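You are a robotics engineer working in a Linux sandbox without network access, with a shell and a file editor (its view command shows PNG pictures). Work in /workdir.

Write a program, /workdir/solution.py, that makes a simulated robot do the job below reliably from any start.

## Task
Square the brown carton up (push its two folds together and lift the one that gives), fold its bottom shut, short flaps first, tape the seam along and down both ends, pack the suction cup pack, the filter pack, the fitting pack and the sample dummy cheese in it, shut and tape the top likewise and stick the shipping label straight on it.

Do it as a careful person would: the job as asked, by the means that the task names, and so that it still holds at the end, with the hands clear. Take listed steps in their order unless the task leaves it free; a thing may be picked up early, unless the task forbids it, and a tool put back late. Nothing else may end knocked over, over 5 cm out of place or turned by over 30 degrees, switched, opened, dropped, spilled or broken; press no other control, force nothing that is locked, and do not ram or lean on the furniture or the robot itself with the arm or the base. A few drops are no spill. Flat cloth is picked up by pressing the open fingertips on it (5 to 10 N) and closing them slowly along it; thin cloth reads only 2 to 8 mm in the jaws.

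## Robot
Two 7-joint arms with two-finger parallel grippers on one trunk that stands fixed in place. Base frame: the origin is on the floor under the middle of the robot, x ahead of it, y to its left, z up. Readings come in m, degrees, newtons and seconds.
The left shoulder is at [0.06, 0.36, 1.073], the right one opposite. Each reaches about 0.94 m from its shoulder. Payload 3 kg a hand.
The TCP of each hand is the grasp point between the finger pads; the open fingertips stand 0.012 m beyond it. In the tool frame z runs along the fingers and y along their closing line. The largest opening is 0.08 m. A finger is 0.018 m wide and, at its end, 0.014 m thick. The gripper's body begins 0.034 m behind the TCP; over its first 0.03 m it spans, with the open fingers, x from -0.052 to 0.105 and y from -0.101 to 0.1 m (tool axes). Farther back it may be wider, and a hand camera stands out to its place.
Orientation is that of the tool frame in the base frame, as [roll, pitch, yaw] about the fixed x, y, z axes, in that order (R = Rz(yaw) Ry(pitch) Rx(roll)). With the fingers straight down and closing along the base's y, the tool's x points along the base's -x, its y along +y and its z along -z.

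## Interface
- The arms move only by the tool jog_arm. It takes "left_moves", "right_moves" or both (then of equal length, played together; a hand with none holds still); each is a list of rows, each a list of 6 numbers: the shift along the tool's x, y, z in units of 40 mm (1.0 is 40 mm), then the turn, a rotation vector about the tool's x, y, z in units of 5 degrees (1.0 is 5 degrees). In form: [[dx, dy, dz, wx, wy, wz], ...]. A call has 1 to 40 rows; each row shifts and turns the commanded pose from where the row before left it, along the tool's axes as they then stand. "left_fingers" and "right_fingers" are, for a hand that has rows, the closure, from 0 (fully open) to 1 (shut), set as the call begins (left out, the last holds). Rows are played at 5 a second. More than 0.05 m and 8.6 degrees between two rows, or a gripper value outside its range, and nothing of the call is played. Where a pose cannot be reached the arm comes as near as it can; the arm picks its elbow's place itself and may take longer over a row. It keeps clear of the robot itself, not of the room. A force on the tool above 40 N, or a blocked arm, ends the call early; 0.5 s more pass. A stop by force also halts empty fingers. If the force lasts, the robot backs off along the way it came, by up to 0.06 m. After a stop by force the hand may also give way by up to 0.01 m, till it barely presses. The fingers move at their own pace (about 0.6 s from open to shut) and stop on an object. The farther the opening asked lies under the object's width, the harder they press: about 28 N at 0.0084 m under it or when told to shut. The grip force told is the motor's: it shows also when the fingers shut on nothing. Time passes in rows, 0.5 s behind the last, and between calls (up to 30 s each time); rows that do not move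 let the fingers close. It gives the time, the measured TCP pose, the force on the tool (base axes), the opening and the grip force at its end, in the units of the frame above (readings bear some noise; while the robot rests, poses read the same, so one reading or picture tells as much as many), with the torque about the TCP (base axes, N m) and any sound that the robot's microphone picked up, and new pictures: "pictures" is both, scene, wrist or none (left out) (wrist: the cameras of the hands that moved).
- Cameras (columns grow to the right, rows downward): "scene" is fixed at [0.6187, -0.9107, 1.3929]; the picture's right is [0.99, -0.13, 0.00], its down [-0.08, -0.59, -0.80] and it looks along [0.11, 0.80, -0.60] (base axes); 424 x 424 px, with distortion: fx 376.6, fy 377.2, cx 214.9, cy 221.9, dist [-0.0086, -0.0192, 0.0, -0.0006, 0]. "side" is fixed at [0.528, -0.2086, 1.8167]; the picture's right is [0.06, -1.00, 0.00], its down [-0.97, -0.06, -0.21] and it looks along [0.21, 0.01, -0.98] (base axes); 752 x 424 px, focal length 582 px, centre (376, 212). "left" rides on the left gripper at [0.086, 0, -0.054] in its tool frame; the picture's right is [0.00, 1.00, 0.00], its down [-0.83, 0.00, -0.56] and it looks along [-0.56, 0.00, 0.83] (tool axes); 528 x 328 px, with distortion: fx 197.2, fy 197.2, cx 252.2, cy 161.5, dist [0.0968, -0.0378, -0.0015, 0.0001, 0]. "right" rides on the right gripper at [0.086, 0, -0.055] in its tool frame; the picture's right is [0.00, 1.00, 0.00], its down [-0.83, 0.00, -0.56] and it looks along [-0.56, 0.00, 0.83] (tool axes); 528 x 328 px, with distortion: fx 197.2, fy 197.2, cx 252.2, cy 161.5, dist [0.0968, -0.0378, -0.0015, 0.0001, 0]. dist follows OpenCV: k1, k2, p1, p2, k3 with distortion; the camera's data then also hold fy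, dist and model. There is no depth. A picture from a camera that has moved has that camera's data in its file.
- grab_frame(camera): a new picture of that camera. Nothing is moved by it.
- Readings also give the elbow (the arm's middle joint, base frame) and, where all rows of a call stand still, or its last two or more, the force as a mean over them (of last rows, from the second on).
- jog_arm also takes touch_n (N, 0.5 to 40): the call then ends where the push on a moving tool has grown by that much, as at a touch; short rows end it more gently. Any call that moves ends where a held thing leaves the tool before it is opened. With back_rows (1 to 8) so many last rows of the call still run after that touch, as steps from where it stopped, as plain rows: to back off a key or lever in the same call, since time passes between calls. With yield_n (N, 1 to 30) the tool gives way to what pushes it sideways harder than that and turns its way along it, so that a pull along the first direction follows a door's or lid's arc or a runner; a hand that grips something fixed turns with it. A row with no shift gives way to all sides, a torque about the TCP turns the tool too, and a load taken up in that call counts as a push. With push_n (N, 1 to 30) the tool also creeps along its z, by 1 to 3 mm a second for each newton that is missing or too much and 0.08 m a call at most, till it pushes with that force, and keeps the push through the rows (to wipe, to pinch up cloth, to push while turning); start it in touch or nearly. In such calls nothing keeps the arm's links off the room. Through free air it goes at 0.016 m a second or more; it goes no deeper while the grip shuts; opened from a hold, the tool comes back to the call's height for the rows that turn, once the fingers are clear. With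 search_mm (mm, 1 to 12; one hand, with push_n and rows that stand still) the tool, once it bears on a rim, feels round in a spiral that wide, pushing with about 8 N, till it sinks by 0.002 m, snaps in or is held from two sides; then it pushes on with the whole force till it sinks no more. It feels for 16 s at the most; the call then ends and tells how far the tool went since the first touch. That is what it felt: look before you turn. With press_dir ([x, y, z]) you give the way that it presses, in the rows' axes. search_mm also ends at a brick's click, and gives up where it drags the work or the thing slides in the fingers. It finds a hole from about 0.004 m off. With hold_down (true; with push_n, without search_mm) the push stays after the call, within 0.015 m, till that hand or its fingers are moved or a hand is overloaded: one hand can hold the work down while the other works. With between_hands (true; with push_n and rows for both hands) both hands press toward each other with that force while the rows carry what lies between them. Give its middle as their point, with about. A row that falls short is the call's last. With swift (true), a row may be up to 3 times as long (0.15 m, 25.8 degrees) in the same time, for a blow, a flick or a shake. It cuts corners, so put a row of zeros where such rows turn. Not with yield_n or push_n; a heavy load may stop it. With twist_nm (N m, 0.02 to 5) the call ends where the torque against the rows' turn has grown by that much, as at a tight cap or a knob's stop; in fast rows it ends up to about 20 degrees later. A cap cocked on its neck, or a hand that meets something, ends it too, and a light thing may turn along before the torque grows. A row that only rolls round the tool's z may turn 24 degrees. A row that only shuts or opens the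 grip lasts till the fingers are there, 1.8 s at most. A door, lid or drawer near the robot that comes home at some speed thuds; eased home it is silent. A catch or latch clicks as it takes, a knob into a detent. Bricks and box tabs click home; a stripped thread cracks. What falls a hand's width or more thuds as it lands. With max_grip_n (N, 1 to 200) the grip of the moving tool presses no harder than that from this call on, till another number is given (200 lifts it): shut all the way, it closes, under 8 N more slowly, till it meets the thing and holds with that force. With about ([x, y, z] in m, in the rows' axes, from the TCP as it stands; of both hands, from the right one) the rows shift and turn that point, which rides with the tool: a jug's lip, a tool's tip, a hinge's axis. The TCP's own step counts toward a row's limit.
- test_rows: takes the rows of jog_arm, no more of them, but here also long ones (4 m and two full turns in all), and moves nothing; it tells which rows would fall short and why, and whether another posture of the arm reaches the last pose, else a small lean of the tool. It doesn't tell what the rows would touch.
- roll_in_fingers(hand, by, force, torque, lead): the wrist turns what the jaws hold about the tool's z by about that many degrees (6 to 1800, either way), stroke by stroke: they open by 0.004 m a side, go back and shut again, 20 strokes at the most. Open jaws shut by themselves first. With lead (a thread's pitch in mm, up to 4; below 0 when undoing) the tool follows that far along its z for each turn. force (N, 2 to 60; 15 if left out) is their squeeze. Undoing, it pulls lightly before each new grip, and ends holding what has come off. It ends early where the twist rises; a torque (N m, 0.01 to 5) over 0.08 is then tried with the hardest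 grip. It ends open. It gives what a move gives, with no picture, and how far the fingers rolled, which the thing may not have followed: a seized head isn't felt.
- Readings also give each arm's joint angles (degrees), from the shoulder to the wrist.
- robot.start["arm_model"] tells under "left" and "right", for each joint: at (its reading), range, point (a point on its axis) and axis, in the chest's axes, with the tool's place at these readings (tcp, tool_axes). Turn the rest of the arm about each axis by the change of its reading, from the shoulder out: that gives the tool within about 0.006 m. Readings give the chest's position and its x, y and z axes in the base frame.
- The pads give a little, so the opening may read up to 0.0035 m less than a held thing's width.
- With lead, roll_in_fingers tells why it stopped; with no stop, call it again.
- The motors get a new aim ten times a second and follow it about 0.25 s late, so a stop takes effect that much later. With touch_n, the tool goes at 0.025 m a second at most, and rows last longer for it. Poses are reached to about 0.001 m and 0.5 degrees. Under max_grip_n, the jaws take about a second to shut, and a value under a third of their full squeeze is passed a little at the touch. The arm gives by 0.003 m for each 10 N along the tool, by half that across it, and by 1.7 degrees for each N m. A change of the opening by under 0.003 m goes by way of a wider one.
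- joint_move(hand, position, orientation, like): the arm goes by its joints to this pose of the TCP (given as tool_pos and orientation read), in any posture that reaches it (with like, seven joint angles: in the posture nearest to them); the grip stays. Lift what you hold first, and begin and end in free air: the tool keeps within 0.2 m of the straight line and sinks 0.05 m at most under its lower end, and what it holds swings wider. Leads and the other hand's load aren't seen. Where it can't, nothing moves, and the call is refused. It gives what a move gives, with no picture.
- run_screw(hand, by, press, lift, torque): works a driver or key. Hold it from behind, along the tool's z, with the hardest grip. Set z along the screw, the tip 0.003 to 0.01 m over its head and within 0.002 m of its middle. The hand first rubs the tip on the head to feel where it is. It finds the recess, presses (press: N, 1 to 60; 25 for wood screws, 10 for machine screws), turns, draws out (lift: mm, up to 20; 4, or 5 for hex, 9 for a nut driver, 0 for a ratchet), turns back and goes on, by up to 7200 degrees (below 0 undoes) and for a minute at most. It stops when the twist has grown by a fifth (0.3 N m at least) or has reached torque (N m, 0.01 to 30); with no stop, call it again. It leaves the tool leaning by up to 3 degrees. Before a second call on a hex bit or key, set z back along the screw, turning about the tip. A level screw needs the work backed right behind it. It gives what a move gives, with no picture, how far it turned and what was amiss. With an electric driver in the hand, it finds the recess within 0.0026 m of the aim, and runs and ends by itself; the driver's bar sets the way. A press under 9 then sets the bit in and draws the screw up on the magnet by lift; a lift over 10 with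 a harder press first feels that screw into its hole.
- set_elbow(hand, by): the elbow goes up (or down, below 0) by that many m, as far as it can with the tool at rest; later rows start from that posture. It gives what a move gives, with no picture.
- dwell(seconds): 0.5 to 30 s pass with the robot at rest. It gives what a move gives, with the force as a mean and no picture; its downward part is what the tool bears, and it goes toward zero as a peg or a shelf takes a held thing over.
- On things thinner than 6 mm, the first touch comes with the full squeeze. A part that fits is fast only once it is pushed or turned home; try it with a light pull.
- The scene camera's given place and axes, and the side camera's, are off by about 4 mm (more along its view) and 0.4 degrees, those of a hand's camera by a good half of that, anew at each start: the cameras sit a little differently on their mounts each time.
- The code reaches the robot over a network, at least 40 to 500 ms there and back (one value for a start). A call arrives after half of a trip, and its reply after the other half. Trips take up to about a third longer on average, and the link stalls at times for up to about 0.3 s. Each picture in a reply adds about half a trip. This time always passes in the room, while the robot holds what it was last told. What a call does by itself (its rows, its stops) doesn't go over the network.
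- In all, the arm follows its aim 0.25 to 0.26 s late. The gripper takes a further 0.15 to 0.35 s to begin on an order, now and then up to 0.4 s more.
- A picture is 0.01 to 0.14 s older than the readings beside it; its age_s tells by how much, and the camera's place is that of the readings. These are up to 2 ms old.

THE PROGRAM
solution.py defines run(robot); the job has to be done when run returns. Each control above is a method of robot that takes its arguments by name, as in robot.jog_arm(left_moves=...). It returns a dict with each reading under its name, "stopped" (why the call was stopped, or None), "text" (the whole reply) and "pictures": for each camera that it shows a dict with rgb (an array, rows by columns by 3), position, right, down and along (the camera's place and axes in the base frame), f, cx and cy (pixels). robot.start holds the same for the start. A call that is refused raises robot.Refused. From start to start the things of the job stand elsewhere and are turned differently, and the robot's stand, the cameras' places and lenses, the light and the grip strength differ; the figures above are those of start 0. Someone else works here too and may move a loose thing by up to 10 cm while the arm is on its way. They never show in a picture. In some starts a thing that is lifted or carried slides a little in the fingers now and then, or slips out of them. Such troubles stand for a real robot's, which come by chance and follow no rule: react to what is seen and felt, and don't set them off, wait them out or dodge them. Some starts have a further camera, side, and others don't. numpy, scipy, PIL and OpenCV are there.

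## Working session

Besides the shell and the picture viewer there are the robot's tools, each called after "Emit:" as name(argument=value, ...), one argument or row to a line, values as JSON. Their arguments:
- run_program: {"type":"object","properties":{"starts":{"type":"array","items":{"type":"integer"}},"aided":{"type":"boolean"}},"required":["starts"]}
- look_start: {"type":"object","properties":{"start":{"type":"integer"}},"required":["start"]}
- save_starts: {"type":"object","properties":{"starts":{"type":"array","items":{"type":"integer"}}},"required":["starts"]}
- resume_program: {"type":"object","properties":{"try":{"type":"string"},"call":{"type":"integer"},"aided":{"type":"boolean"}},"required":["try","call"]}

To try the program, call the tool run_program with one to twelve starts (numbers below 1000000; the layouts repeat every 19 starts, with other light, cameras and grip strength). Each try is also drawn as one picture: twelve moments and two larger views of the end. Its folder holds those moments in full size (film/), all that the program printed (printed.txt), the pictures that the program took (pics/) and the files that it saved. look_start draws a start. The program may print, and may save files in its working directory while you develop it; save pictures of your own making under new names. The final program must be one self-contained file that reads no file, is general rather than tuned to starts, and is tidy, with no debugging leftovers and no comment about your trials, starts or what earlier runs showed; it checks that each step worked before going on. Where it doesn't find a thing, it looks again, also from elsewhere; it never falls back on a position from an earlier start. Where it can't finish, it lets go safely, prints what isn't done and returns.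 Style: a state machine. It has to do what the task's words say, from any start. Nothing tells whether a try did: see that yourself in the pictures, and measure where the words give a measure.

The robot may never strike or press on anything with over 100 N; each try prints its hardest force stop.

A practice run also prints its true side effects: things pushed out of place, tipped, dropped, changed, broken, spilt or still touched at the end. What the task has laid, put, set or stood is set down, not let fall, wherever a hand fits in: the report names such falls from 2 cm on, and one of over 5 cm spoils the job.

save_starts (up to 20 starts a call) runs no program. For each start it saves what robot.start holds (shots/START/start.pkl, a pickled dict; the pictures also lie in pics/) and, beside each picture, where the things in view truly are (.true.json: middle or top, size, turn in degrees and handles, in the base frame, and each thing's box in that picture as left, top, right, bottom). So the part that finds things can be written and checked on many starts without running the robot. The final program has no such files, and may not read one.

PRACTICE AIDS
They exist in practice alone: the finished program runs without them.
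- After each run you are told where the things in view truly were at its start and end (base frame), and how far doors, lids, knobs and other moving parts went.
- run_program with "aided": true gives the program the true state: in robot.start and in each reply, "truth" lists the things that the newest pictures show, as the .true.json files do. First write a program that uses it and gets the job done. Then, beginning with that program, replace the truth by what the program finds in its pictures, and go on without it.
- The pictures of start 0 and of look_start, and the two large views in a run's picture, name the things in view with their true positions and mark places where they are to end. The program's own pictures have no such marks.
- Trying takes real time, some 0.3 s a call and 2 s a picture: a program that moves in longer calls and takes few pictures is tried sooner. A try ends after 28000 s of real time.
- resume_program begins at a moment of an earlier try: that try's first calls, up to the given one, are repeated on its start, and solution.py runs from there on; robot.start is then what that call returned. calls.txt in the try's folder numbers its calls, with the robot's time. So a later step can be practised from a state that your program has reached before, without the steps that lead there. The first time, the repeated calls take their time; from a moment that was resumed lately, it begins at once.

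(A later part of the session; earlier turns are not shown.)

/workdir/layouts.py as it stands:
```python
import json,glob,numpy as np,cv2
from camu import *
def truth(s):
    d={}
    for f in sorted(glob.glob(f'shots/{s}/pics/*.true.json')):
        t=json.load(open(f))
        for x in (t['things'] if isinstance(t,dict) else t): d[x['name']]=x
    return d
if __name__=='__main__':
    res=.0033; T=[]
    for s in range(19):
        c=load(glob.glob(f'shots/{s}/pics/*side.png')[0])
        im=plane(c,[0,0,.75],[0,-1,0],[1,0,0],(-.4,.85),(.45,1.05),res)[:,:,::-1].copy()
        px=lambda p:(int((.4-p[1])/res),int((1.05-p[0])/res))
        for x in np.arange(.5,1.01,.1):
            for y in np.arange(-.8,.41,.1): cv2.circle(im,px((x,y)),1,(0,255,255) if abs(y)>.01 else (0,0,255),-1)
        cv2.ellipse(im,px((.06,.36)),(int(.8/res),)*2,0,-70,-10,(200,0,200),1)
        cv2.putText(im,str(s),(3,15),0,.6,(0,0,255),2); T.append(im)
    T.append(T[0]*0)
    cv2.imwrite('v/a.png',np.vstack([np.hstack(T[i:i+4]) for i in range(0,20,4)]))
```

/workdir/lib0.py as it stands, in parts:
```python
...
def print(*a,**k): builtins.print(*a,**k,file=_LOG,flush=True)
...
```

```bash
cd /workdir; for r in 023 024 026 027 028 029 030 033; do echo "=== $r"; sed -n '/^def run/,$p' runs/${r}_start*/solution.py; done
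```

```text
=== 023
def run(robot):
    g=Rig(robot); B=Box([.692,-.168],0,.912); t=-B.s; K=40
    P=B.at(.109+.012,0,-.05)
    g.move(right=gun(P-.02*t,t,12,K)); g.grab('scene'); print(g.truth.get('blue tape gun'))
    g.move(right=gun(P+.015*t,t,12,K),touch_n=3,step=.003); rb(g,'touch')
    p,R=g.meas('right'); e=p-gun(P,t,12,K)[0]; print(e); e[1:]=0
    def go(P,lam,tag): g.move(right=[gun(P+e,t,lam,K)]*4,step=.004); rb(g,tag)
    for k in (2,4,6): go(P+.001*k*t,12,'push')
    g.grab('scene'); print(g.truth.get('blue tape gun'))
    for k in (1,2,3,4,5): go(P+.006*t+.01*k*Z,12,'up')
    E=B.at(.109,0,.002)
    for b in (30,60,90): go(E+.012*(-t*np.cos(np.radians(b))+Z*np.sin(np.radians(b)))+.005*t*np.cos(np.radians(b))-.002*Z,12,'edge')
    for k in (1,2,4,7): go(E+.008*Z+.01*k*t,12,'top')
    fb(g,''); g.grab('side'); g.grab('left'); print(g.truth.get('blue tape gun')); print([k for k in g.truth if 'tape' in k])
=== 024
def run(robot):
    g=Rig(robot); B=Box([.692,-.168],0,.912); t=-B.s; K=40; e=np.array([-.0025,0,0])
    def go(P,lam,tag,n=2): g.move(right=[gun(P+e,t,lam,K)]*n,step=.006,ang=3); rb(g,tag)
    p=g.meas('left'); g.move(left=up(p,.04)); fb(g,'lifted')
    H=aim(B.at(0.0,.058,.002),-B.n,55)
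    g.move(left=[off(up(p,.06),.12*Y-.03*X),off(up(H,.05),.05*Y),up(H,.01)]); 
    g.move(left=[up(H,.01)]*8,push_n=14,press_dir=[float(x) for x in H[1].T@-Z],hold_down=True); brief(g,'held'); fb(g,'')
    for a in (0,-.04,-.08,-.1): go(B.at(a,0,.011),12+(.04-a)/.14*33,'top')
    g.grab('scene')
    E=B.at(-.109,0,.002)
    for b in (0,30,60,90): go(E+.010*(t*np.sin(np.radians(b))+Z*np.cos(np.radians(b))),48,'edge')
    for k in (1,2,4,6.5): go(E+.009*t-.01*k*Z,48,'down')
    g.grab('scene'); g.grab('left'); print(g.truth.get('blue tape gun'))
    P=E+.009*t-.065*Z
    for l in (42,36,30,24,18):
        f=np.radians(90-l); d=max(0,-.013*np.cos(f)+.024*np.sin(f)-.012)
        go(P+d*t,l,'cut%d'%l)
    g.grab('scene')
    for k in (1,2,4): go(P+(d+.01*k)*t,l,'away')
    fb(g,''); g.grab('side'); g.grab('left'); print(g.truth.get('blue tape gun')); print([k for k in g.truth if 'tape' in k])
=== 026
def run(robot):
    g=Rig(robot); B=Box([.692,-.168],0,.912); t=-B.s; K=40; e=np.array([-.0025,0,0]); L=55
    def go(P,lam,tag,n=2,**k): g.move(right=[gun(P+e,t,lam,K)]*n,step=.006,ang=3,**k); rb(g,tag)
    rb(g,'start')
    E=B.at(-.109,0,.002)
    go(E+.013*Z,L,'lean')
    for b in (45,90): go(E+.016*(t*np.sin(np.radians(b))+Z*np.cos(np.radians(b))),L,'edge')
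    for k in (.5,1,1.5,2,3,4,6): go(E+.016*t-.01*k*Z,L,'down%g'%k,touch_n=8)
    g.grab('scene')
    go(E-.06*Z,L,'touch',touch_n=2); p=g.meas('right')[0]-gun(E-.06*Z+e,t,L,K)[0]; print(p); x=p[0]+.001
    for k in (6,5,4,3,2,1,2,3,4,5,6): go(E+x*X-.01*k*Z,L,'roll%g'%k,touch_n=8)
    g.grab('scene')
=== 027
def run(robot):
    g=Rig(robot); B=Box([.692,-.168],0,.912); t=-B.s; K=40; e=np.array([-.0025,0,0]); L=55
    def go(P,lam,tag,n=2,**k): g.move(right=[gun(P+e,t,lam,K)]*n,step=.006,ang=3,**k); rb(g,tag)
    E=B.at(-.109,0,.002); x=-.0045
    for k in (6,4,2,3,4,5,6): go(E+x*X-.01*k*Z,L,'roll%g'%k)
    P=E+x*X-.06*Z
    for l in (48,42,38,34,30,26,22,18):
        f=np.radians(90-l); d=max(0,-.013*np.cos(f)+.0265*np.sin(f)-.012)
        go(P+d*t,l,'cut%d'%l,touch_n=12)
    g.grab('scene')
    for k in (.5,1,2,4): go(P+(d+.01*k)*t,l,'away')
    g.grab('scene')
=== 028
def run(robot):
    g=Rig(robot); B=Box([.695,-.174],0,.912); t=-B.s; K=40
    H=np.array([.655,-.62,.769]); a=rot(Z,10)@X
    p=g.meas('right'); l=g.meas('left')
    g.move(left=up(l,.05),right=off(p,np.array([-.03,-.05,.08])))
    T=hand(H,a,Z,K)
    g.move(right=[off(up(p,.1),-.25*Y),up(T,.15),up(T,.05)]); rb(g,'above'); g.grab('scene'); print(g.truth.get('blue tape gun'))
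    T2=hand(H,a,Z,30)
    g.move(right=up(T,-.01),touch_n=3,step=.005); rb(g,'down'); g.grab('scene'); print(g.truth.get('blue tape gun'))
    p=g.meas('right'); g.move(right=[p]*4,rf=.3); g.move(right=up(p,.12)); g.grab('scene'); print(g.truth.get('blue tape gun'))
    l=g.meas('left'); g.move(left=[off(l,np.array([-.1,.1,.05])),lookat(np.array([.43,-.17,.9]),B.at(-.11,0,-.03))]); g.grab('left')
    g.move(left=off(g.meas('left'),np.array([0,.3,.15])))
    g.move(right=[lookat(np.array([.86,-.3,1.0]),B.at(.11,0,-.03))]); g.grab('right'); rb(g,'look')
=== 029
def run(robot):
    g=Rig(robot); B=Box([.694,-.174],0,.912); C=B.at(0,0,-.047)
    W=lambda s,t,psi,h,C=C: wallpose(C,B,s,t,psi,h)
    g.move(right=[up(g.meas('right'),.05),up(W(-1,40,0,.12),.12)],left=[g.meas('left'),up(W(1,40,0,.12),.12)],lf=0,rf=0)
    g.move(right=W(-1,40,0,.1),left=W(1,40,0,.1)); brief(g,'pre')
    g.move(right=W(-1,40,0,.07),left=W(1,40,0,.07),touch_n=5,step=.004); brief(g,'touch')
    h=.079+((g.meas('left')[0]-W(1,40,0,.079)[0])@B.n-(g.meas('right')[0]-W(-1,40,0,.079)[0])@B.n)/2; print(h)
    h-=.002
    def go(L,tag): g.move(right=[W(-1,t,p,h,C+dz*Z) for t,p,dz in L],left=[W(1,t,p,h,C+dz*Z) for t,p,dz in L],ang=6,step=.02); brief(g,tag); angles(g)
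    go([(40,0,0)]*2,'squeeze')
    go([(40-4*i,0,.01*i) for i in range(11)],'lift')
    go([(0,6*i,.1) for i in range(16)],'90'); g.show()
    go([(0,90+6*i,.1) for i in range(16)],'180'); g.show()
    go([(-4*i,180,.1-.016*i) for i in range(11)],'low')
    L=[(-40,180,-.09)]; g.move(right=[W(-1,t,p,h,C+dz*Z) for t,p,dz in L],left=[W(1,t,p,h,C+dz*Z) for t,p,dz in L],step=.004,touch_n=2); brief(g,'down'); angles(g)
    l,r=g.meas('left'),g.meas('right')
    g.move(left=[off(l,.02*Y),off(l,.04*Y+.15*Z)],right=[off(r,-.02*Y),off(r,-.04*Y+.15*Z)]); angles(g)
=== 030
def run(robot):
    g=Rig(robot); g.show(); Lc=np.array([.87,.115,.815]); d=X; E=Lc-.057*d
    g.move(right=(np.array([.55,-.45,1.05]),DOWN))
    V=lookat(np.array([.8,.24,.85]),E+.02*d-.01*Z)
    g.move(left=[up(V,.15),V]); g.grab('left'); g.show()
    g.move(left=up(V,.15))
    P=pinch(E+.008*d,d,38)
    g.move(left=[off(P,-.05*d+.1*Z),off(P,-.04*d)],lf=.5); g.grab('left'); g.show()
    W=lookat(np.array([.80,-.03,.86]),E+.02*d); g.move(right=[up(W,.2),up(W,.1),W]); 
    g.move(left=P,step=.01,touch_n=4); rb(g,'in','left'); g.grab('right')
    g.move(left=[P]*6,lf=1); rb(g,'shut','left'); g.grab('right'); print(g.truth.get('shipping label'))
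    for k in (1,2,4,7,10):
        g.move(left=off(P,k*.01*(-.5*d+.85*Z)),step=.005); rb(g,'pull','left'); g.grab('right'); print(g.truth.get('shipping label'))
=== 033
def run(robot):
    g=Rig(robot); B=Box([.694,-.174],0,.914); d=X; qs(g,'right')
    def lab(tag):
        g.truth.pop('shipping label',0); g.grab('side'); g.grab('right'); t=g.truth.get('shipping label',{}); print(tag,g.last['left_tool_pos'],g.F('left'),g.F('right'),t.get('centre'),t.get('yaw'),t.get('tilt'),t.get('foot_top_z'))
    def pr(a,h): 
        z=rot(Y,15)@-Z; return B.at(a,0,h)-.012*z,zaxis(z,X)
    def pr2(a,h): 
        z=rot(Y,10)@-Z; return B.at(a,0,h)-.012*z,zaxis(z,X)
    g.move(left=pinch(B.at(-.045,0,.032),d,45),step=.01); lab('low')
    g.move(right=[up(g.meas('right'),.08),pr(.06,.1),pr(.042,.015)],rf=.6); lab('over')
    g.move(right=pr(.042,-.01),touch_n=6,step=.003); lab('pressed')
    p=g.meas('right'); g.move(right=[p]*5,push_n=8,press_dir=[float(x) for x in p[1].T@-Z],hold_down=True); lab('hold')
    l=g.meas('left'); g.move(left=[l]*4,lf=.85); lab('open')
    for k in (1,2,4): g.move(left=off(l,-.01*k*X),step=.005); lab('back')
    g.move(left=off(l,-.08*X+.1*Z+.1*Y)); lab('away')
    g.move(right=pr(.042,.03)); lab('lifted')
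    for a in (0,-.04):
        g.move(right=pr(a,.012)); g.move(right=pr(a,-.01),touch_n=8,step=.003); g.move(right=pr(a,.03)); lab('dab')
    g.move(right=pr(-.06,.12)); lab('end')
```

```bash
cd /workdir; python layouts.py; cat shots/2/pics/000_side.true.json | head -c 5000
```

```text
{"time_s": 0.0, "things": [{"name": "brown carton", "centre": [0.665, -0.135, 0.742], "size": [0.21, 0.096, 0.004], "yaw": -91.0, "tilt": 0, "foot_top_z": [0.74, 0.743]}, {"name": "suction cup pack", "centre": [0.629, 0.198, 0.758], "size": [0.075, 0.046, 0.036], "yaw": 148.0, "tilt": 0, "foot_top_z": [0.74, 0.776], "box": [250, 284, 280, 321]}, {"name": "brown carton inside", "top": [0.623, -0.134, 0.818], "size": [0.198, 0.138], "yaw": -91.0}, {"name": "filter pack", "centre": [0.646, 0.057, 0.76], "size": [0.062, 0.042, 0.04], "yaw": 95.0, "tilt": 0, "foot_top_z": [0.74, 0.78], "box": [303, 260, 336, 288]}, {"name": "fitting pack", "centre": [0.74, 0.186, 0.754], "size": [0.07, 0.044, 0.028], "yaw": 160.0, "tilt": 0, "foot_top_z": [0.74, 0.768], "box": [245, 241, 268, 271]}, {"name": "sample dummy cheese", "centre": [0.776, 0.021, 0.758], "size": [0.05, 0.05, 0.036], "yaw": -95.0, "tilt": 0, "foot_top_z": [0.74, 0.776], "box": [306, 208, 328, 230]}, {"name": "shipping label", "centre": [0.87, 0.115, 0.815], "size": [0.076, 0.114, 0.0], "yaw": -90.0, "tilt": 0, "foot_top_z": [0.814, 0.816], "box": [240, 163, 286, 218]}, {"name": "brown carton back bottom flap", "centre": [0.576, -0.283, 0.751], "handles": [[0.546, -0.317, 0.751]], "moves": "turns", "axis": [-0.02, -1.0, 0.0], "pivot": [0.614, -0.284, 0.751], "now": 0.0, "shut_open": [90.0, 0.0], "box": [419, 225, 509, 282]}, {"name": "brown carton right bottom flap", "centre": [0.579, -0.313, 0.744], "handles": [[0.55, -0.289, 0.744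]], "moves": "turns", "axis": [0.02, 1.0, -0.03], "pivot": [0.618, -0.314, 0.744], "now": -0.0, "shut_open": [90.0, 0.0]}, {"name": "brown carton front bottom flap", "centre": [0.579, -0.133, 0.742], "handles": [[0.55, -0.099, 0.742]], "moves": "turns", "axis": [0.02, 1.0, 0.0], "pivot": [0.617, -0.134, 0.742], "now": 0.0, "shut_open": [90.0, 0.0], "box": [369, 252, 445, 303]}, {"name": "brown carton left bottom flap", "centre": [0.584, -0.103, 0.748], "handles": [[0.553, -0.127, 0.749]], "moves": "turns", "axis": [-0.02, -1.0, 0.03], "pivot": [0.622, -0.104, 0.748], "now": 0.0, "shut_open": [90.0, 0.0], "box": [359, 251, 426, 301]}, {"name": "brown carton back wall", "centre": [0.662, -0.285, 0.751], "moves": "turns", "axis": [-1.0, 0.02, 0.0], "pivot": [0.66, -0.39, 0.749], "now": 178.0, "shut_open": [90.0, 0.0], "box": [403, 188, 498, 253]}, {"name": "brown carton right wall", "centre": [0.662, -0.315, 0.744], "moves": "turns", "axis": [-1.0, 0.02, 0.0], "pivot": [0.663, -0.24, 0.743], "now": 2.0, "shut_open": [90.0, 0.0]}, {"name": "brown carton left wall", "centre": [0.666, -0.105, 0.748], "moves": "turns", "axis": [-1.0, 0.02, 0.0], "pivot": [0.665, -0.18, 0.749], "now": 2.0, "shut_open": [90.0, 0.0], "box": [346, 216, 417, 272]}, {"name": "brown carton back top flap", "centre": [0.749, -0.287, 0.751], "handles": [[0.779, -0.287, 0.751]], "moves": "turns", "axis": [0.02, 1.0, 0.0], "pivot": [0.711, -0.286, 0.751], "now": 0.0, "shut_open": [90.0, 0.0], "box": [394, 161, 482, 214]}, {"name": "brown carton right top flap", "centre": [0.744, -0.317, 0.744], "handles": [[0.774, -0.317, 0.744]], "moves": "turns", "axis": [-0.02, -1.0, 0.03], "pivot": [0.706, -0.316, 0.744], "now": -0.0, "shut_open": [90.0, 0.0]}]}
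```

View /workdir/v/a.png

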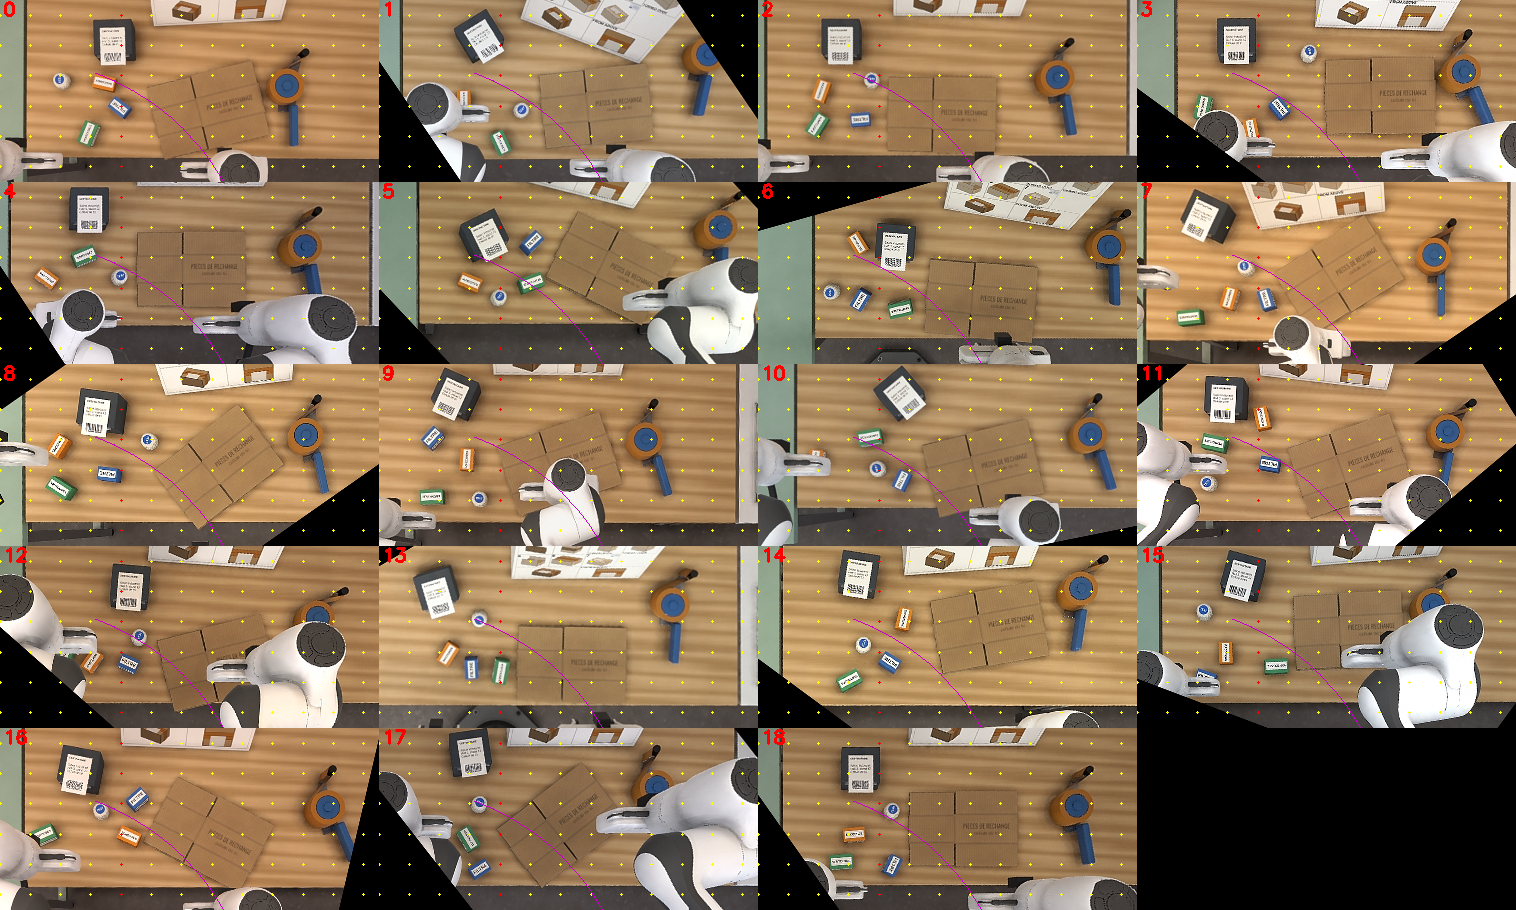

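```bash
cd /workdir; ls runs; for r in 008 011 016 017; do echo "=== $r"; cut -c1-190 runs/${r}_start*/log.txt | grep -v '>>' | head -42; done
```

```text
002_start0
003_start0
004_start0
005_start0
006_start2
007_start2
008_start2
009_start2
010_start2
011_start2
012_start2
013_start2
014_start2
015_start2
016_start2
017_start2
018_start2
019_start2
020_start2
021_start2
022_start2
023_start2
024_start2
025_start2
026_start2
027_start2
028_start2
029_start2
030_start2
031_start2
032_start2
033_start2
=== 008
[at] t=4.3 stop=None
    l [0.6673, -0.0153, 0.7548] [180.0, -0.1, 89.0] F [0.0, -0.2, -0.2] T [-0.01, -0.01, 0.01] w 0.048 0.0 q [20.3, 55.9, 14.1, 82.3, -17.0, 44.0, -50.2]
    r [0.6598, -0.412, 0.7579] [-179.9, -19.9, 88.9] F [-0.8, 0.7, -0.1] T [-0.02, 0.04, 0.0] w 0.048 0.1 q [-7.5, 40.5, -0.4, 109.3, 33.9, 37.8, 54.9]
[touch] t=7.5 l:[0.6682, -0.0113, 0.7544] F[-0.4, 8.1, 0.8] w0.0484 r:[0.6604, -0.3918, 0.7582] F[-0.8, -9.0, -0.2] w0.048
[ 0.0095  0.     -0.0094] [-0.0059 -0.0012 -0.0162]
[(10, 0)] t=9.1 l:[0.669, -0.009, 0.7544] F[-0.5, 6.2, 0.4] w0.0484 r:[0.6599, -0.388, 0.7845] F[0.6, -7.5, -0.4] w0.0481
    truth [0.667, -0.122, 0.749] -91.0 4 bb=0 bt=0 bw=178 fb=0 ft=0 lb=0 lt=0 lw=2
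[(20, 0)] t=11.0 l:[0.6692, -0.007, 0.7544] F[-1.3, 10.0, 2.6] w0.0484 r:[0.6606, -0.3825, 0.8114] F[0.3, -10.9, 1.5] w0.0481
    truth [0.667, -0.12, 0.757] -91.0 8 bb=0 bt=0 bw=178 fb=0 ft=0 lb=0 lt=0 lw=2
[(30, 0)] t=13.0 l:[0.6687, -0.0098, 0.754] F[-0.1, 5.2, -0.1] w0.0484 r:[0.6601, -0.3669, 0.8353] F[-0.2, -4.5, 1.6] w0.0481
    truth [0.666, -0.125, 0.742] -91.0 0 bb=0 bt=0 bw=148 fb=0 ft=0 lb=0 lt=0 lw=32 rb=0
[(40, 2)] t=14.7 l:[0.6695, -0.0098, 0.7604] F[-0.5, 4.0, -2.1] w0.0484 r:[0.6611, -0.3538, 0.8528] F[1.3, -5.5, 1.3] w0.0482
    truth [0.667, -0.126, 0.745] -91.0 2 bb=0 bt=0 bw=137 fb=0 ft=0 lb=0 lt=0 lw=43 rb=0
[(50, 10)] t=16.8 l:[0.6687, -0.018, 0.7896] F[-0.7, 4.6, -0.4] w0.0484 r:[0.6603, -0.3556, 0.8571] F[-0.1, -4.0, 1.4] w0.0482
    truth [0.666, -0.133, 0.76] -91.0 10 bb=0 bt=0 bw=126 fb=0 ft=0 lb=0 lt=0 lw=54 rb=0
[(60, 18)] t=18.7 l:[0.6686, -0.0292, 0.8172] F[-1.4, 3.5, 0.7] w0.0484 r:[0.6607, -0.3575, 0.86] F[0.4, -3.4, 0.8] w0.0479
    truth [0.666, -0.141, 0.775] -91.0 18 bb=0 bt=0 bw=116 fb=0 ft=0 lb=0 lt=0 lw=64 rb=0
[(75, 28)] t=20.9 l:[0.6675, -0.0512, 0.8491] F[0.3, 2.2, -0.8] w0.0481 r:[0.6605, -0.3556, 0.869] F[-0.7, -3.0, 0.6] w0.0479
    truth [0.666, -0.156, 0.791] -91.0 28 bb=0 bt=0 bw=100 fb=0 ft=0 lb=0 lt=0 lw=80 rb=0
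[(90, 35)] t=22.9 l:[0.6685, -0.0726, 0.8702] F[-1.1, 2.5, 0.6] w0.0481 r:[0.6606, -0.3461, 0.8809] F[0.5, -2.2, 0.7] w0.0479
    truth [0.666, -0.171, 0.802] -92.0 35 bb=0 bt=0 bw=85 fb=0 ft=0 lb=0 lt=0 lw=95 rb=0
[(105, 38)] t=24.8 l:[0.6681, -0.0859, 0.8776] F[0.1, 1.8, -0.3] w0.0481 r:[0.661, -0.3269, 0.8957] F[-0.3, -1.8, -0.5] w0.0483
    truth [0.666, -0.183, 0.808] -91.0 38 bb=0 bt=0 bw=70 lb=0 lt=0 lw=110 rb=0 rt=0 rw=110
[(118, 40)] t=26.6 l:[0.6669, -0.0976, 0.8815] F[-0.1, 0.4, -0.8] w0.0481 r:[0.6611, -0.3067, 0.9065] F[2.2, -0.9, 0.6] w0.048
    truth [0.665, -0.194, 0.812] -91.0 38 bb=0 bt=0 bw=58 lb=0 lt=0 lw=122 rb=0 rt=0 rw=122
[(105, 38)] t=28.6 l:[0.6664, -0.0931, 0.877] F[0.6, 0.5, 0.0] w0.0481 r:[0.6607, -0.3336, 0.8973] F[-0.2, -0.9, -0.5] w0.048
    truth [0.665, -0.19, 0.807] -91.0 38 bb=0 bt=0 bw=70 lb=0 lt=0 lw=110 rb=0 rt=0 rw=110
[(97, 35)] t=30.1 l:[0.6667, -0.0871, 0.8696] F[-0.6, 0.8, -1.1] w0.0481 r:[0.6609, -0.3439, 0.8927] F[0.4, -1.5, -0.6] w0.048
    truth [0.665, -0.187, 0.802] -91.0 35 bb=0 bt=0 bw=77 lb=0 lt=0 lw=103 rb=0 rt=0 rw=103
[(93, 28)] t=32.1 l:[0.6674, -0.0733, 0.8479] F[-0.3, 0.8, -0.6] w0.0481 r:[0.661, -0.3348, 0.8965] F[1.1, -0.4, -0.5] w0.048
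    truth [0.665, -0.18, 0.791] -91.0 28 bb=0 bt=0 bw=81 lb=0 lt=0 lw=99 rb=0 rt=0 rw=99
[(92, 20)] t=34.0 l:[0.6678, -0.0612, 0.821] F[-0.4, -0.7, -1.1] w0.0481 r:[0.6612, -0.3177, 0.9048] F[-0.2, -0.4, -0.2] w0.048
    truth [0.666, -0.174, 0.777] -91.0 20 bb=0 bt=0 bw=83 lb=0 lt=0 lw=97 rb=0 rt=0 rw=97
    truth [0.665, -0.166, 0.742] -91.0 0 bb=0 bt=0 bw=118 lb=0 lt=0 lw=62 rb=0 rt=0 rw=62
    truth [0.665, -0.166, 0.742] -91.0 0 bb=0 bt=0 bw=118 lb=0 lt=0 lw=62 rb=0 rt=0 rw=62
    truth [0.665, -0.166, 0.742] -91.0 0 bb=0 bt=0 bw=118 lb=0 lt=0 lw=62 rb=0 rt=0 rw=62
=== 011
    truth None None None bb=0 bt=0 bw=117 fb=0 ft=0 lb=0 lt=0 lw=63 rb=0 rt=0 rw=63
[grip] t=49.2 l:[0.5584, -0.1614, 0.8785] F[0.2, -0.8, 0.7] w0.0032 r:[0.4995, -0.4985, 1.049] F[-0.3, 0.9, -0.1] w0.048
[up] t=56.5 stop=None
    l [0.7137, -0.19, 0.9895] [177.1, 22.2, 89.0] F [-0.2, -0.5, -0.5] T [0.02, -0.05, 0.01] w 0.0032 28.2 q [25.1, 71.7, 43.3, 28.7, -26.0, 69.7, -49.1]
    r [0.4994, -0.4987, 1.0489] [179.8, 0.4, -179.9] F [-0.4, -0.9, 0.1] T [0.05, 0.02, 0.02] w 0.048 0.2 q [4.5, -14.6, -21.3, 137.1, -6.0, 56.3, -13.0]
    truth [0.589, -0.184, 0.87] -90.0 85 bb=-2 bt=0 bw=121 fb=0 ft=1 lb=0 lt=-1 lw=59 rb=0 rw=59
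[down] t=58.2 l:[0.7143, -0.188, 0.9863] F[0.8, -0.7, -0.1] w0.0032 r:[0.4995, -0.4984, 1.049] F[0.8, 0.3, 0.0] w0.048
    truth [0.589, -0.182, 0.867] -90.0 85 bb=-2 bt=0 bw=121 fb=0 ft=1 lb=0 lt=-1 lw=59 rb=0 rw=59
[r] t=63.0 stop=None
    l [0.714, -0.1881, 0.9863] [177.5, 22.0, 89.2] F [0.6, -0.7, -0.6] T [0.08, -0.09, 0.0] w 0.0032 28.4 q [26.4, 72.4, 40.6, 26.4, -23.3, 70.6, -50.0]
    r [0.5821, -0.2588, 0.974] [-179.9, 15.2, -90.0] F [0.1, 0.5, 0.1] T [-0.01, -0.03, -0.02] w 0.048 0.1 q [25.4, 4.1, -18.0, 129.8, 22.9, 46.5, -98.3]
[grip] t=65.5 l:[0.7139, -0.188, 0.9858] F[-0.2, -0.2, -2.4] w0.0032 r:[0.5821, -0.2592, 0.9738] F[1.0, -0.6, 0.8] w0.0032
    truth [0.587, -0.182, 0.867] -90.0 85 bb=-2 bt=0 bw=120 fb=4 ft=1 lb=0 lw=60 rb=0 rt=0 rw=60
62 tau 0.111 [ 0.   1.2 -0.2]    truth [0.581, -0.186, 0.872] -90.0 87 bb=-2 bt=0 bw=118 fb=3 ft=1 lb=0 lw=62 rb=0 rt=0 rw=62
66 tau 0.009 [0.3 0.9 0. ]    truth [0.576, -0.192, 0.873] -90.0 87 bb=-2 bt=0 bw=115 fb=2 ft=1 lb=0 lw=65 rb=0 rt=0 rw=65
75 tau 0.014 [-0.2 -0.1  0.3]    truth [0.569, -0.208, 0.874] -90.0 86 bb=-4 bt=0 bw=105 fb=4 ft=1 lb=0 lw=75 rb=0 rt=0 rw=75
90 tau 0.122 [0.8 1.  0.6]    truth [0.563, -0.234, 0.875] -90.0 86 bb=-4 bt=0 bw=90 fb=3 ft=1 lb=0 lw=90 rb=0 rt=0 rw=90
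105 tau 0.086 [1.7 1.1 1.2]    truth [0.568, -0.262, 0.875] -90.0 87 bb=-4 bt=0 bw=75 fb=3 lb=0 lt=-1 lw=105 rb=0 rt=0 rw=105
120 tau 0.194 [1.5 3.1 0.8]    truth [0.583, -0.288, 0.876] -90.0 87 bb=-3 bt=0 bw=60 fb=2 lb=0 lt=-1 lw=120 rb=0 rt=0 rw=120
110 tau 0.063 [1.4 1.1 1.8]    truth [0.573, -0.27, 0.875] -90.0 87 bb=-4 bt=0 bw=70 fb=3 lb=0 lt=-1 lw=110 rb=0 rt=0 rw=110
100 tau 0.127 [1.5 1.2 0.9]    truth [0.566, -0.253, 0.874] -90.0 86 bb=-4 bt=0 bw=80 fb=3 lb=0 lt=-1 lw=100 rb=0 rt=0 rw=100
90 tau 0.145 [1.3 1.3 1.5]    truth [0.563, -0.234, 0.875] -90.0 87 bb=-4 bt=0 bw=90 fb=3 ft=1 lb=0 lw=90 rb=0 rt=0 rw=90
80 tau 0.004 [ 2.6 -0.7  0.6]    truth [0.564, -0.215, 0.876] -90.0 87 bb=-4 bt=0 bw=100 fb=3 ft=1 lb=0 lw=80 rb=0 rt=0 rw=80
70 tau 0.058 [-0.1  0.5  1.3]    truth [0.57, -0.197, 0.875] -90.0 86 bb=-4 bt=0 bw=109 fb=4 ft=1 lb=0 lw=71 rb=0 rt=0 rw=71
90 tau 0.084 [0.5 0.8 0.1]    truth [0.564, -0.235, 0.874] -90.0 87 bb=-3 bt=0 bw=89 fb=3 ft=1 lb=0 lw=91 rb=0 rt=0 rw=91
110 tau 0.293 [1.9 2.9 1.1]    truth [0.573, -0.271, 0.874] -90.0 87 bb=-3 bt=0 bw=69 fb=3 lb=0 lt=-1 lw=111 rb=0 rt=0 rw=111
120 tau 0.190 [3.2 2.5 0.7]    truth [0.585, -0.288, 0.874] -90.0 87 bb=-3 bt=0 bw=58 fb=2 lb=0 lt=-1 lw=122 rb=0 rt=0 rw=122
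120 tau 0.106 [1.9 1.9 0.3]    truth [0.584, -0.287, 0.875] -90.0 88 bb=-3 bt=0 bw=58 fb=2 lb=0 lt=-1 lw=122 rb=0 rt=0 rw=122
110 tau 0.164 [ 0.9  1.4 -0.2]    truth [0.573, -0.27, 0.874] -90.0 88 bb=-3 bt=0 bw=69 fb=2 lb=0 lt=-1 lw=111 rb=0 rt=0 rw=111
100 tau 0.113 [1.8 1.3 0.5]    truth [0.566, -0.252, 0.875] -90.0 88 bb=-3 bt=0 bw=79 fb=2 lb=0 lt=-1 lw=101 rb=0 rt=0 rw=101
90 tau 0.038 [1.2 0.9 0.9]    truth [0.563, -0.234, 0.875] -90.0 87 bb=-3 bt=0 bw=89 fb=2 ft=1 lb=0 lw=91 rb=0 rt=0 rw=91
80 tau -0.038 [-0.4 -0.8  1.2]    truth [0.566, -0.214, 0.876] -90.0 87 bb=-3 bt=0 bw=100 fb=2 ft=1 lb=0 lw=80 rb=0 rt=0 rw=80
70 tau -0.056 [-1.2  0.1 -0.7]    truth [0.572, -0.196, 0.875] -90.0 86 bb=-3 bt=0 bw=109 fb=3 ft=1 lb=0 lw=71 rb=0 rt=0 rw=71
90 tau -0.031 [ 0.8 -0.3  0.5]    truth [0.563, -0.233, 0.877] -90.0 88 bb=-2 bt=0 bw=89 fb=2 ft=1 lb=0 lw=91 rb=0 rt=0 rw=91
110 tau 0.109 [0.6 1.  0.4]    truth [0.572, -0.27, 0.877] -90.0 88 bb=-2 bt=0 bw=69 fb=1 lb=0 lt=-1 lw=111 rb=0 rt=0 rw=111
130 tau 0.182 [ 0.9  2.9 -1. ]    truth [0.598, -0.301, 0.876] -90.0 89 bb=-2 bt=0 bw=49 fb=1 lb=0 lt=-1 lw=131 rb=-2 rt=0 rw=131
150 tau 1.202 [-0.3 15.3  1.1]    truth [0.629, -0.317, 0.876] -82.0 89 bb=-3 bt=0 bw=45 fb=0 lb=-2 lt=-1 lw=135 rb=-4 rt=0 rw=135
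135 tau 0.260 [1.2 4.  0.9]    truth [0.607, -0.305, 0.876] -90.0 89 bb=-1 bt=0 bw=45 fb=0 lb=-2 lt=-1 lw=135 rb=-3 rt=0 rw=135
120 tau 0.068 [0.6 0.6 0.8]    truth [0.583, -0.284, 0.876] -90.0 89 bb=-1 bt=0 bw=59 fb=1 lb=-2 lt=-1 lw=121 rb=-2 rt=0 rw=121
105 tau 0.045 [0.9 0.  0.7]    truth [0.567, -0.258, 0.876] -90.0 88 bb=-2 bt=0 bw=75 fb=1 lb=-2 lt=-1 lw=105 rb=-2 rt=0 rw=105
90 tau -0.008 [ 1.   0.1 -0.3]    truth [0.562, -0.232, 0.876] -90.0 88 bb=-3 bt=0 bw=90 fb=2 ft=1 lb=-2 lw=90 rb=-2 rt=0 rw=90
80 tau 0.018 [-0.2  0.1 -0.4]    truth [0.565, -0.213, 0.876] -90.0 87 bb=-3 bt=0 bw=100 fb=2 ft=1 lb=-2 lw=80 rb=-2 rt=0 rw=80
=== 016
    truth [0.566, -0.214, 0.876] -90.0 87 bb=-3 bt=0 bw=100 fb=3 lb=-2 lw=80 rb=-2 rt=0 rw=80
    truth [0.579, -0.152, 0.869] -89.0 89 bb=0 bt=0 bw=90 fb=2 lb=-2 lw=90 rb=-1 rt=0 rw=90
    truth [0.579, -0.151, 0.864] -89.0 90 bb=0 bw=91 fb=1 ft=1 lb=-1 lw=89 rb=-1 rt=0 rw=89
[ 0.655 -0.149  0.906] -89.0
[] t=201.6 stop=None
    l [0.6588, 0.0113, 1.0774] [177.6, -9.9, -82.2] F [0.4, -1.0, 0.3] T [0.03, 0.02, 0.03] w 0.0005 21.1 q [-24.4, 52.9, 79.3, 84.0, -45.1, 77.6, -209.0]
    r [0.6493, -0.3091, 1.0769] [-177.3, -9.8, 76.9] F [-0.3, 0.9, 0.3] T [-0.01, 0.01, 0.02] w 0.0 20.8 q [125.2, -98.6, -58.7, 102.4, -84.1, 115.2, -208.7]
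[] t=202.8 stop=None
    l [0.6594, 0.0114, 1.0625] [177.6, -17.7, -82.7] F [0.6, 0.8, -0.3] T [-0.02, -0.01, -0.01] w 0.0005 20.5 q [-30.3, 58.2, 83.6, 90.3, -47.5, 69.8, -208.8]
    r [0.6489, -0.308, 1.0757] [-177.3, -10.3, 76.9] F [0.2, 0.2, -0.5] T [-0.03, 0.02, -0.02] w 0.0 20.4 q [125.0, -99.1, -58.8, 102.8, -84.2, 114.8, -208.6]
    truth [0.579, -0.151, 0.864] -89.0 90 bb=0 bw=91 fb=1 lb=-1 lt=-1 lw=89 rb=-1 rt=0 rw=89
(0.005, 0.05, 20) [-0.1  0.5 -0.3] [ 0.1  0.4 -0.5]    truth [0.579, -0.151, 0.864] -89.0 90 bb=0 bw=91 fb=1 lb=-1 lt=-1 lw=89 rb=-1 rt=0 rw=89
(0.02, 0.04, 20) [-0.5 -0.7 -0.1] [0.5 0.1 0.4]    truth [0.579, -0.151, 0.864] -89.0 90 bb=0 bw=91 fb=1 lb=-1 lt=-1 lw=89 rb=-1 rt=0 rw=89
(0.03, 0.025, 20) [ 1.  -0.3 -0.4] [ 0.1 -0.3 -0.6]    truth [0.579, -0.151, 0.864] -89.0 90 bb=0 bw=91 fb=1 lb=-1 lt=-1 lw=89 rb=-1 rt=0 rw=89
(0.033, 0.012, 20) [-0.3 -0.6  0.1] [ 0.2  0.3 -0.2]    truth [0.579, -0.151, 0.864] -89.0 90 bb=0 bw=91 fb=1 lb=-1 lt=-1 lw=89 rb=-1 rt=0 rw=89
(0.03, 0.0, 25) [0.4 1.1 0.9] [-0.4 -0.7 -0.5]    truth [0.579, -0.151, 0.864] -89.0 90 bb=0 bw=91 fb=1 lb=-1 lt=-1 lw=89 rb=-1 rt=0 rw=89
(0.027, -0.005, 32) [-0.1  0.4 -0.1] [ 0.5  0.3 -0.4]    truth [0.579, -0.151, 0.864] -89.0 90 bb=0 bw=91 fb=1 lb=-1 lt=-1 lw=89 rb=-1 rt=0 rw=89
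(0.02, -0.005, 40) [0.  0.  0.8] [-1.1 -0.1  1. ]    truth [0.579, -0.151, 0.864] -89.0 90 bb=0 bw=91 fb=1 lb=-1 lt=-1 lw=89 rb=-1 rt=0 rw=89
    truth [0.579, -0.151, 0.864] -89.0 90 bb=0 bw=91 fb=1 lb=-1 lt=-1 lw=89 rb=-1 rt=0 rw=89
=== 017
    truth [0.579, -0.151, 0.864] -89.0 90 bb=0 bw=90 fb=1 ft=1 lb=-1 lw=90 rb=-1 rt=0 rw=90
[ 0.655 -0.15   0.906] -89.0
[] t=195.8 stop=None
    l [0.6554, 0.0176, 1.0788] [179.8, 10.0, 89.9] F [0.0, 0.7, -0.4] T [-0.04, 0.0, 0.0] w 0.0001 20.4 q [9.5, 23.0, 22.0, 89.4, 0.2, 64.1, -60.6]
    r [0.6541, -0.316, 1.0801] [-179.9, 10.2, -89.8] F [0.2, -0.4, -0.5] T [-0.03, -0.01, -0.01] w 0.0 20.5 q [17.0, 7.9, -16.3, 107.7, 13.7, 65.0, -95.2]
[] t=198.5 stop=None
    l [0.6549, -0.0232, 0.9621] [-179.9, 70.1, 90.2] F [-0.2, 0.2, 0.1] T [-0.03, -0.01, 0.01] w 0.0001 20.7 q [-18.3, 43.2, 49.3, 104.1, 64.8, 39.0, -125.8]
    r [0.6531, -0.272, 0.9637] [-179.5, 70.0, -89.4] F [0.2, -0.2, -0.2] T [0.02, -0.02, 0.01] w 0.0 20.4 q [2.3, 27.5, -13.0, 109.5, 73.9, 85.9, -138.2]
    truth [0.579, -0.149, 0.864] -89.0 90 bb=0 bw=91 fb=1 lb=-1 lt=-1 lw=89 rb=1 rt=0 rw=89
(0.005, 0.05, 20) [-0.2  3.4  0.4] [ 0.3 -2.5 -0.5]    truth [0.579, -0.148, 0.865] -89.0 90 bb=0 bw=91 fb=1 lb=12 lt=-1 lw=89 rb=12 rt=0 rw=89
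(0.02, 0.04, 20) [1.7 3.3 6.4] [ 0.6 -2.4  7.1]    truth [0.58, -0.149, 0.864] -90.0 90 bb=0 bw=91 fb=1 lb=31 lt=-1 lw=89 rb=33 rt=0 rw=89
(0.03, 0.025, 20) [0.9 0.9 6.2] [-0.6  0.4  7.2]    truth [0.579, -0.149, 0.864] -90.0 90 bb=0 bw=91 fb=1 lb=61 lt=-1 lw=89 rb=60 rt=0 rw=89
(0.033, 0.012, 20) [ 1.  -0.6  5.1] [-0.1  1.8  6.2]    truth [0.579, -0.149, 0.864] -90.0 90 bb=0 bw=91 fb=1 lb=82 lt=-1 lw=89 rb=84 rt=0 rw=89
(0.03, 0.0, 25) [-0.6 -2.7  3.9] [0.1 2.6 5.7]    truth [0.579, -0.149, 0.864] -90.0 90 bb=0 bw=91 fb=1 lb=103 lt=-1 lw=89 rb=104 rt=0 rw=89
(0.027, -0.005, 32) [ 0.8 -2.8  3.5] [-0.8  4.1  3.2]    truth [0.579, -0.149, 0.864] -90.0 90 bb=0 bw=91 fb=1 lb=114 lt=-1 lw=89 rb=116 rt=0 rw=89
(0.02, -0.005, 40) [ 0.1 -4.5  3.9] [0.1 4.2 5.1]    truth [0.579, -0.15, 0.864] -89.0 90 bb=0 bw=91 fb=1 lb=120 lt=-1 lw=89 rb=119 rt=0 rw=89
    truth [0.579, -0.153, 0.864] -89.0 90 bb=0 bw=90 fb=1 lb=67 lt=-1 lw=90 rb=67 rt=0 rw=90
```

```bash
cd /workdir; cat runs/029_start2/calls.txt | tail -5; ls -la --time-style=full-iso runs/029_start2 | head -20; python - <<'E'
from layouts import *
for s in range(19):
    t=truth(s); c=t['brown carton']; G=t.get('blue tape gun',{}); L=t['shipping label']
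    print(s,c['centre'][:2],c['yaw'],'gun',G.get('handles'),G.get('yaw'),'lab',L['centre'][:2],L['yaw']+90,*[(k[:3],t[k]['centre'][0],t[k]['centre'][1]) for k in t if 'pack' in k or 'cheese' in k])
print(list(t))
E
```

```text
278 479.9 s grab_frame
279 481.4 s jog_arm
280 481.7 s grab_frame
281 484.0 s jog_arm
282 484.3 s grab_frame
total 1212
drwxr-xr-x  4 agent agent    4096 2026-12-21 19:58:54.978448113 +0000 .
drwxr-xr-x 34 agent agent    4096 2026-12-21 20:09:58.294475915 +0000 ..
-rw-r--r--  1 agent agent    5774 1970-01-01 00:00:00.000000000 +0000 calls.txt
drwxr-xr-x  2 agent agent    4096 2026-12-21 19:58:54.918448111 +0000 film
-rw-r--r--  1 agent agent 1200711 1970-01-01 00:00:00.000000000 +0000 film.png
-rw-r--r--  1 agent agent    2538 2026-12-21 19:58:34.706447264 +0000 log.txt
drwxr-xr-x  2 agent agent    4096 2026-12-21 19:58:34.682266974 +0000 pics
-rw-r--r--  1 agent agent       0 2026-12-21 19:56:51.232620564 +0000 printed.txt
-rw-r--r--  1 agent agent    7670 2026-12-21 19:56:49.821828485 +0000 solution.py
0 [0.667, -0.21] -76.0 gun None None lab [0.872, 0.017] 2.0 ('suc', 0.607, 0.105) ('fil', 0.691, 0.004) ('fit', 0.772, 0.056) ('sam', 0.779, 0.196)
1 [0.696, -0.245] -85.0 gun None None lab [0.898, 0.049] 31.0 ('suc', 0.585, -0.003) ('fil', 0.667, 0.215) ('fit', 0.721, 0.115) ('sam', 0.691, -0.071)
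2 [0.665, -0.135] -91.0 gun None None lab [0.87, 0.115] 0.0 ('suc', 0.629, 0.198) ('fil', 0.646, 0.057) ('fit', 0.74, 0.186) ('sam', 0.776, 0.021)
3 [0.727, -0.324] -89.0 gun None None lab [0.866, 0.069] 0.0 ('suc', 0.686, 0.18) ('fil', 0.685, -0.067) ('fit', 0.615, 0.025) ('sam', 0.865, -0.163)
4 [0.765, -0.155] -90.0 gun None None lab [0.92, 0.115] 0.0 ('suc', 0.804, 0.127) ('fil', 0.618, 0.145) ('fit', 0.732, 0.249) ('sam', 0.737, 0.01)
5 [0.792, -0.293] -117.0 gun None None lab [0.825, 0.05] 26.0 ('suc', 0.705, -0.095) ('fil', 0.836, -0.098) ('fit', 0.708, 0.104) ('sam', 0.659, 0.009)
6 [0.665, -0.257] -95.0 gun None None lab [0.824, -0.052] -5.0 ('suc', 0.634, -0.067) ('fil', 0.664, 0.062) ('fit', 0.847, 0.071) ('sam', 0.689, 0.159)
7 [0.704, -0.207] -58.0 gun None None lab [0.894, 0.159] -25.0 ('suc', 0.599, 0.212) ('fil', 0.658, -0.037) ('fit', 0.664, 0.085) ('sam', 0.765, 0.033)
8 [0.665, -0.262] -52.0 gun None None lab [0.852, 0.049] -8.0 ('suc', 0.64, 0.188) ('fil', 0.684, 0.03) ('fit', 0.778, 0.196) ('sam', 0.794, -0.097)
9 [0.695, -0.123] -72.0 gun [[0.672, -0.529, 0.769]] 17.0 lab [0.907, 0.152] -24.0 ('suc', 0.607, 0.221) ('fil', 0.799, 0.219) ('fit', 0.73, 0.109) ('sam', 0.602, 0.067)
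10 [0.691, -0.274] -76.0 gun None None lab [0.92, -0.097] 40.0 ('suc', 0.808, 0.021) ('fil', 0.668, -0.082) ('fit', 0.733, 0.198) ('sam', 0.707, -0.002)
11 [0.686, -0.232] -72.0 gun None None lab [0.891, 0.094] -3.0 ('suc', 0.782, 0.138) ('fil', 0.713, -0.043) ('fit', 0.865, -0.016) ('sam', 0.652, 0.159)
12 [0.642, -0.248] -76.0 gun None None lab [0.868, -0.026] -5.0 ('suc', 0.665, 0.19) ('fil', 0.655, -0.024) ('fit', 0.665, 0.096) ('sam', 0.743, -0.059)
13 [0.671, -0.153] -91.0 gun None None lab [0.898, 0.205] 17.0 ('suc', 0.651, 0.007) ('fil', 0.662, 0.101) ('fit', 0.707, 0.179) ('sam', 0.82, 0.076)
14 [0.771, -0.292] -80.0 gun None None lab [0.916, 0.072] -9.0 ('suc', 0.607, 0.098) ('fil', 0.666, -0.034) ('fit', 0.809, -0.08) ('sam', 0.725, 0.051)
15 [0.764, -0.225] -88.0 gun None None lab [0.902, 0.055] -15.0 ('suc', 0.646, -0.059) ('fil', 0.608, 0.171) ('fit', 0.691, 0.106) ('sam', 0.827, 0.176)Traceback (most recent call last):
  File "<stdin>", line 3, in <module>
KeyError: 'brown carton'
```

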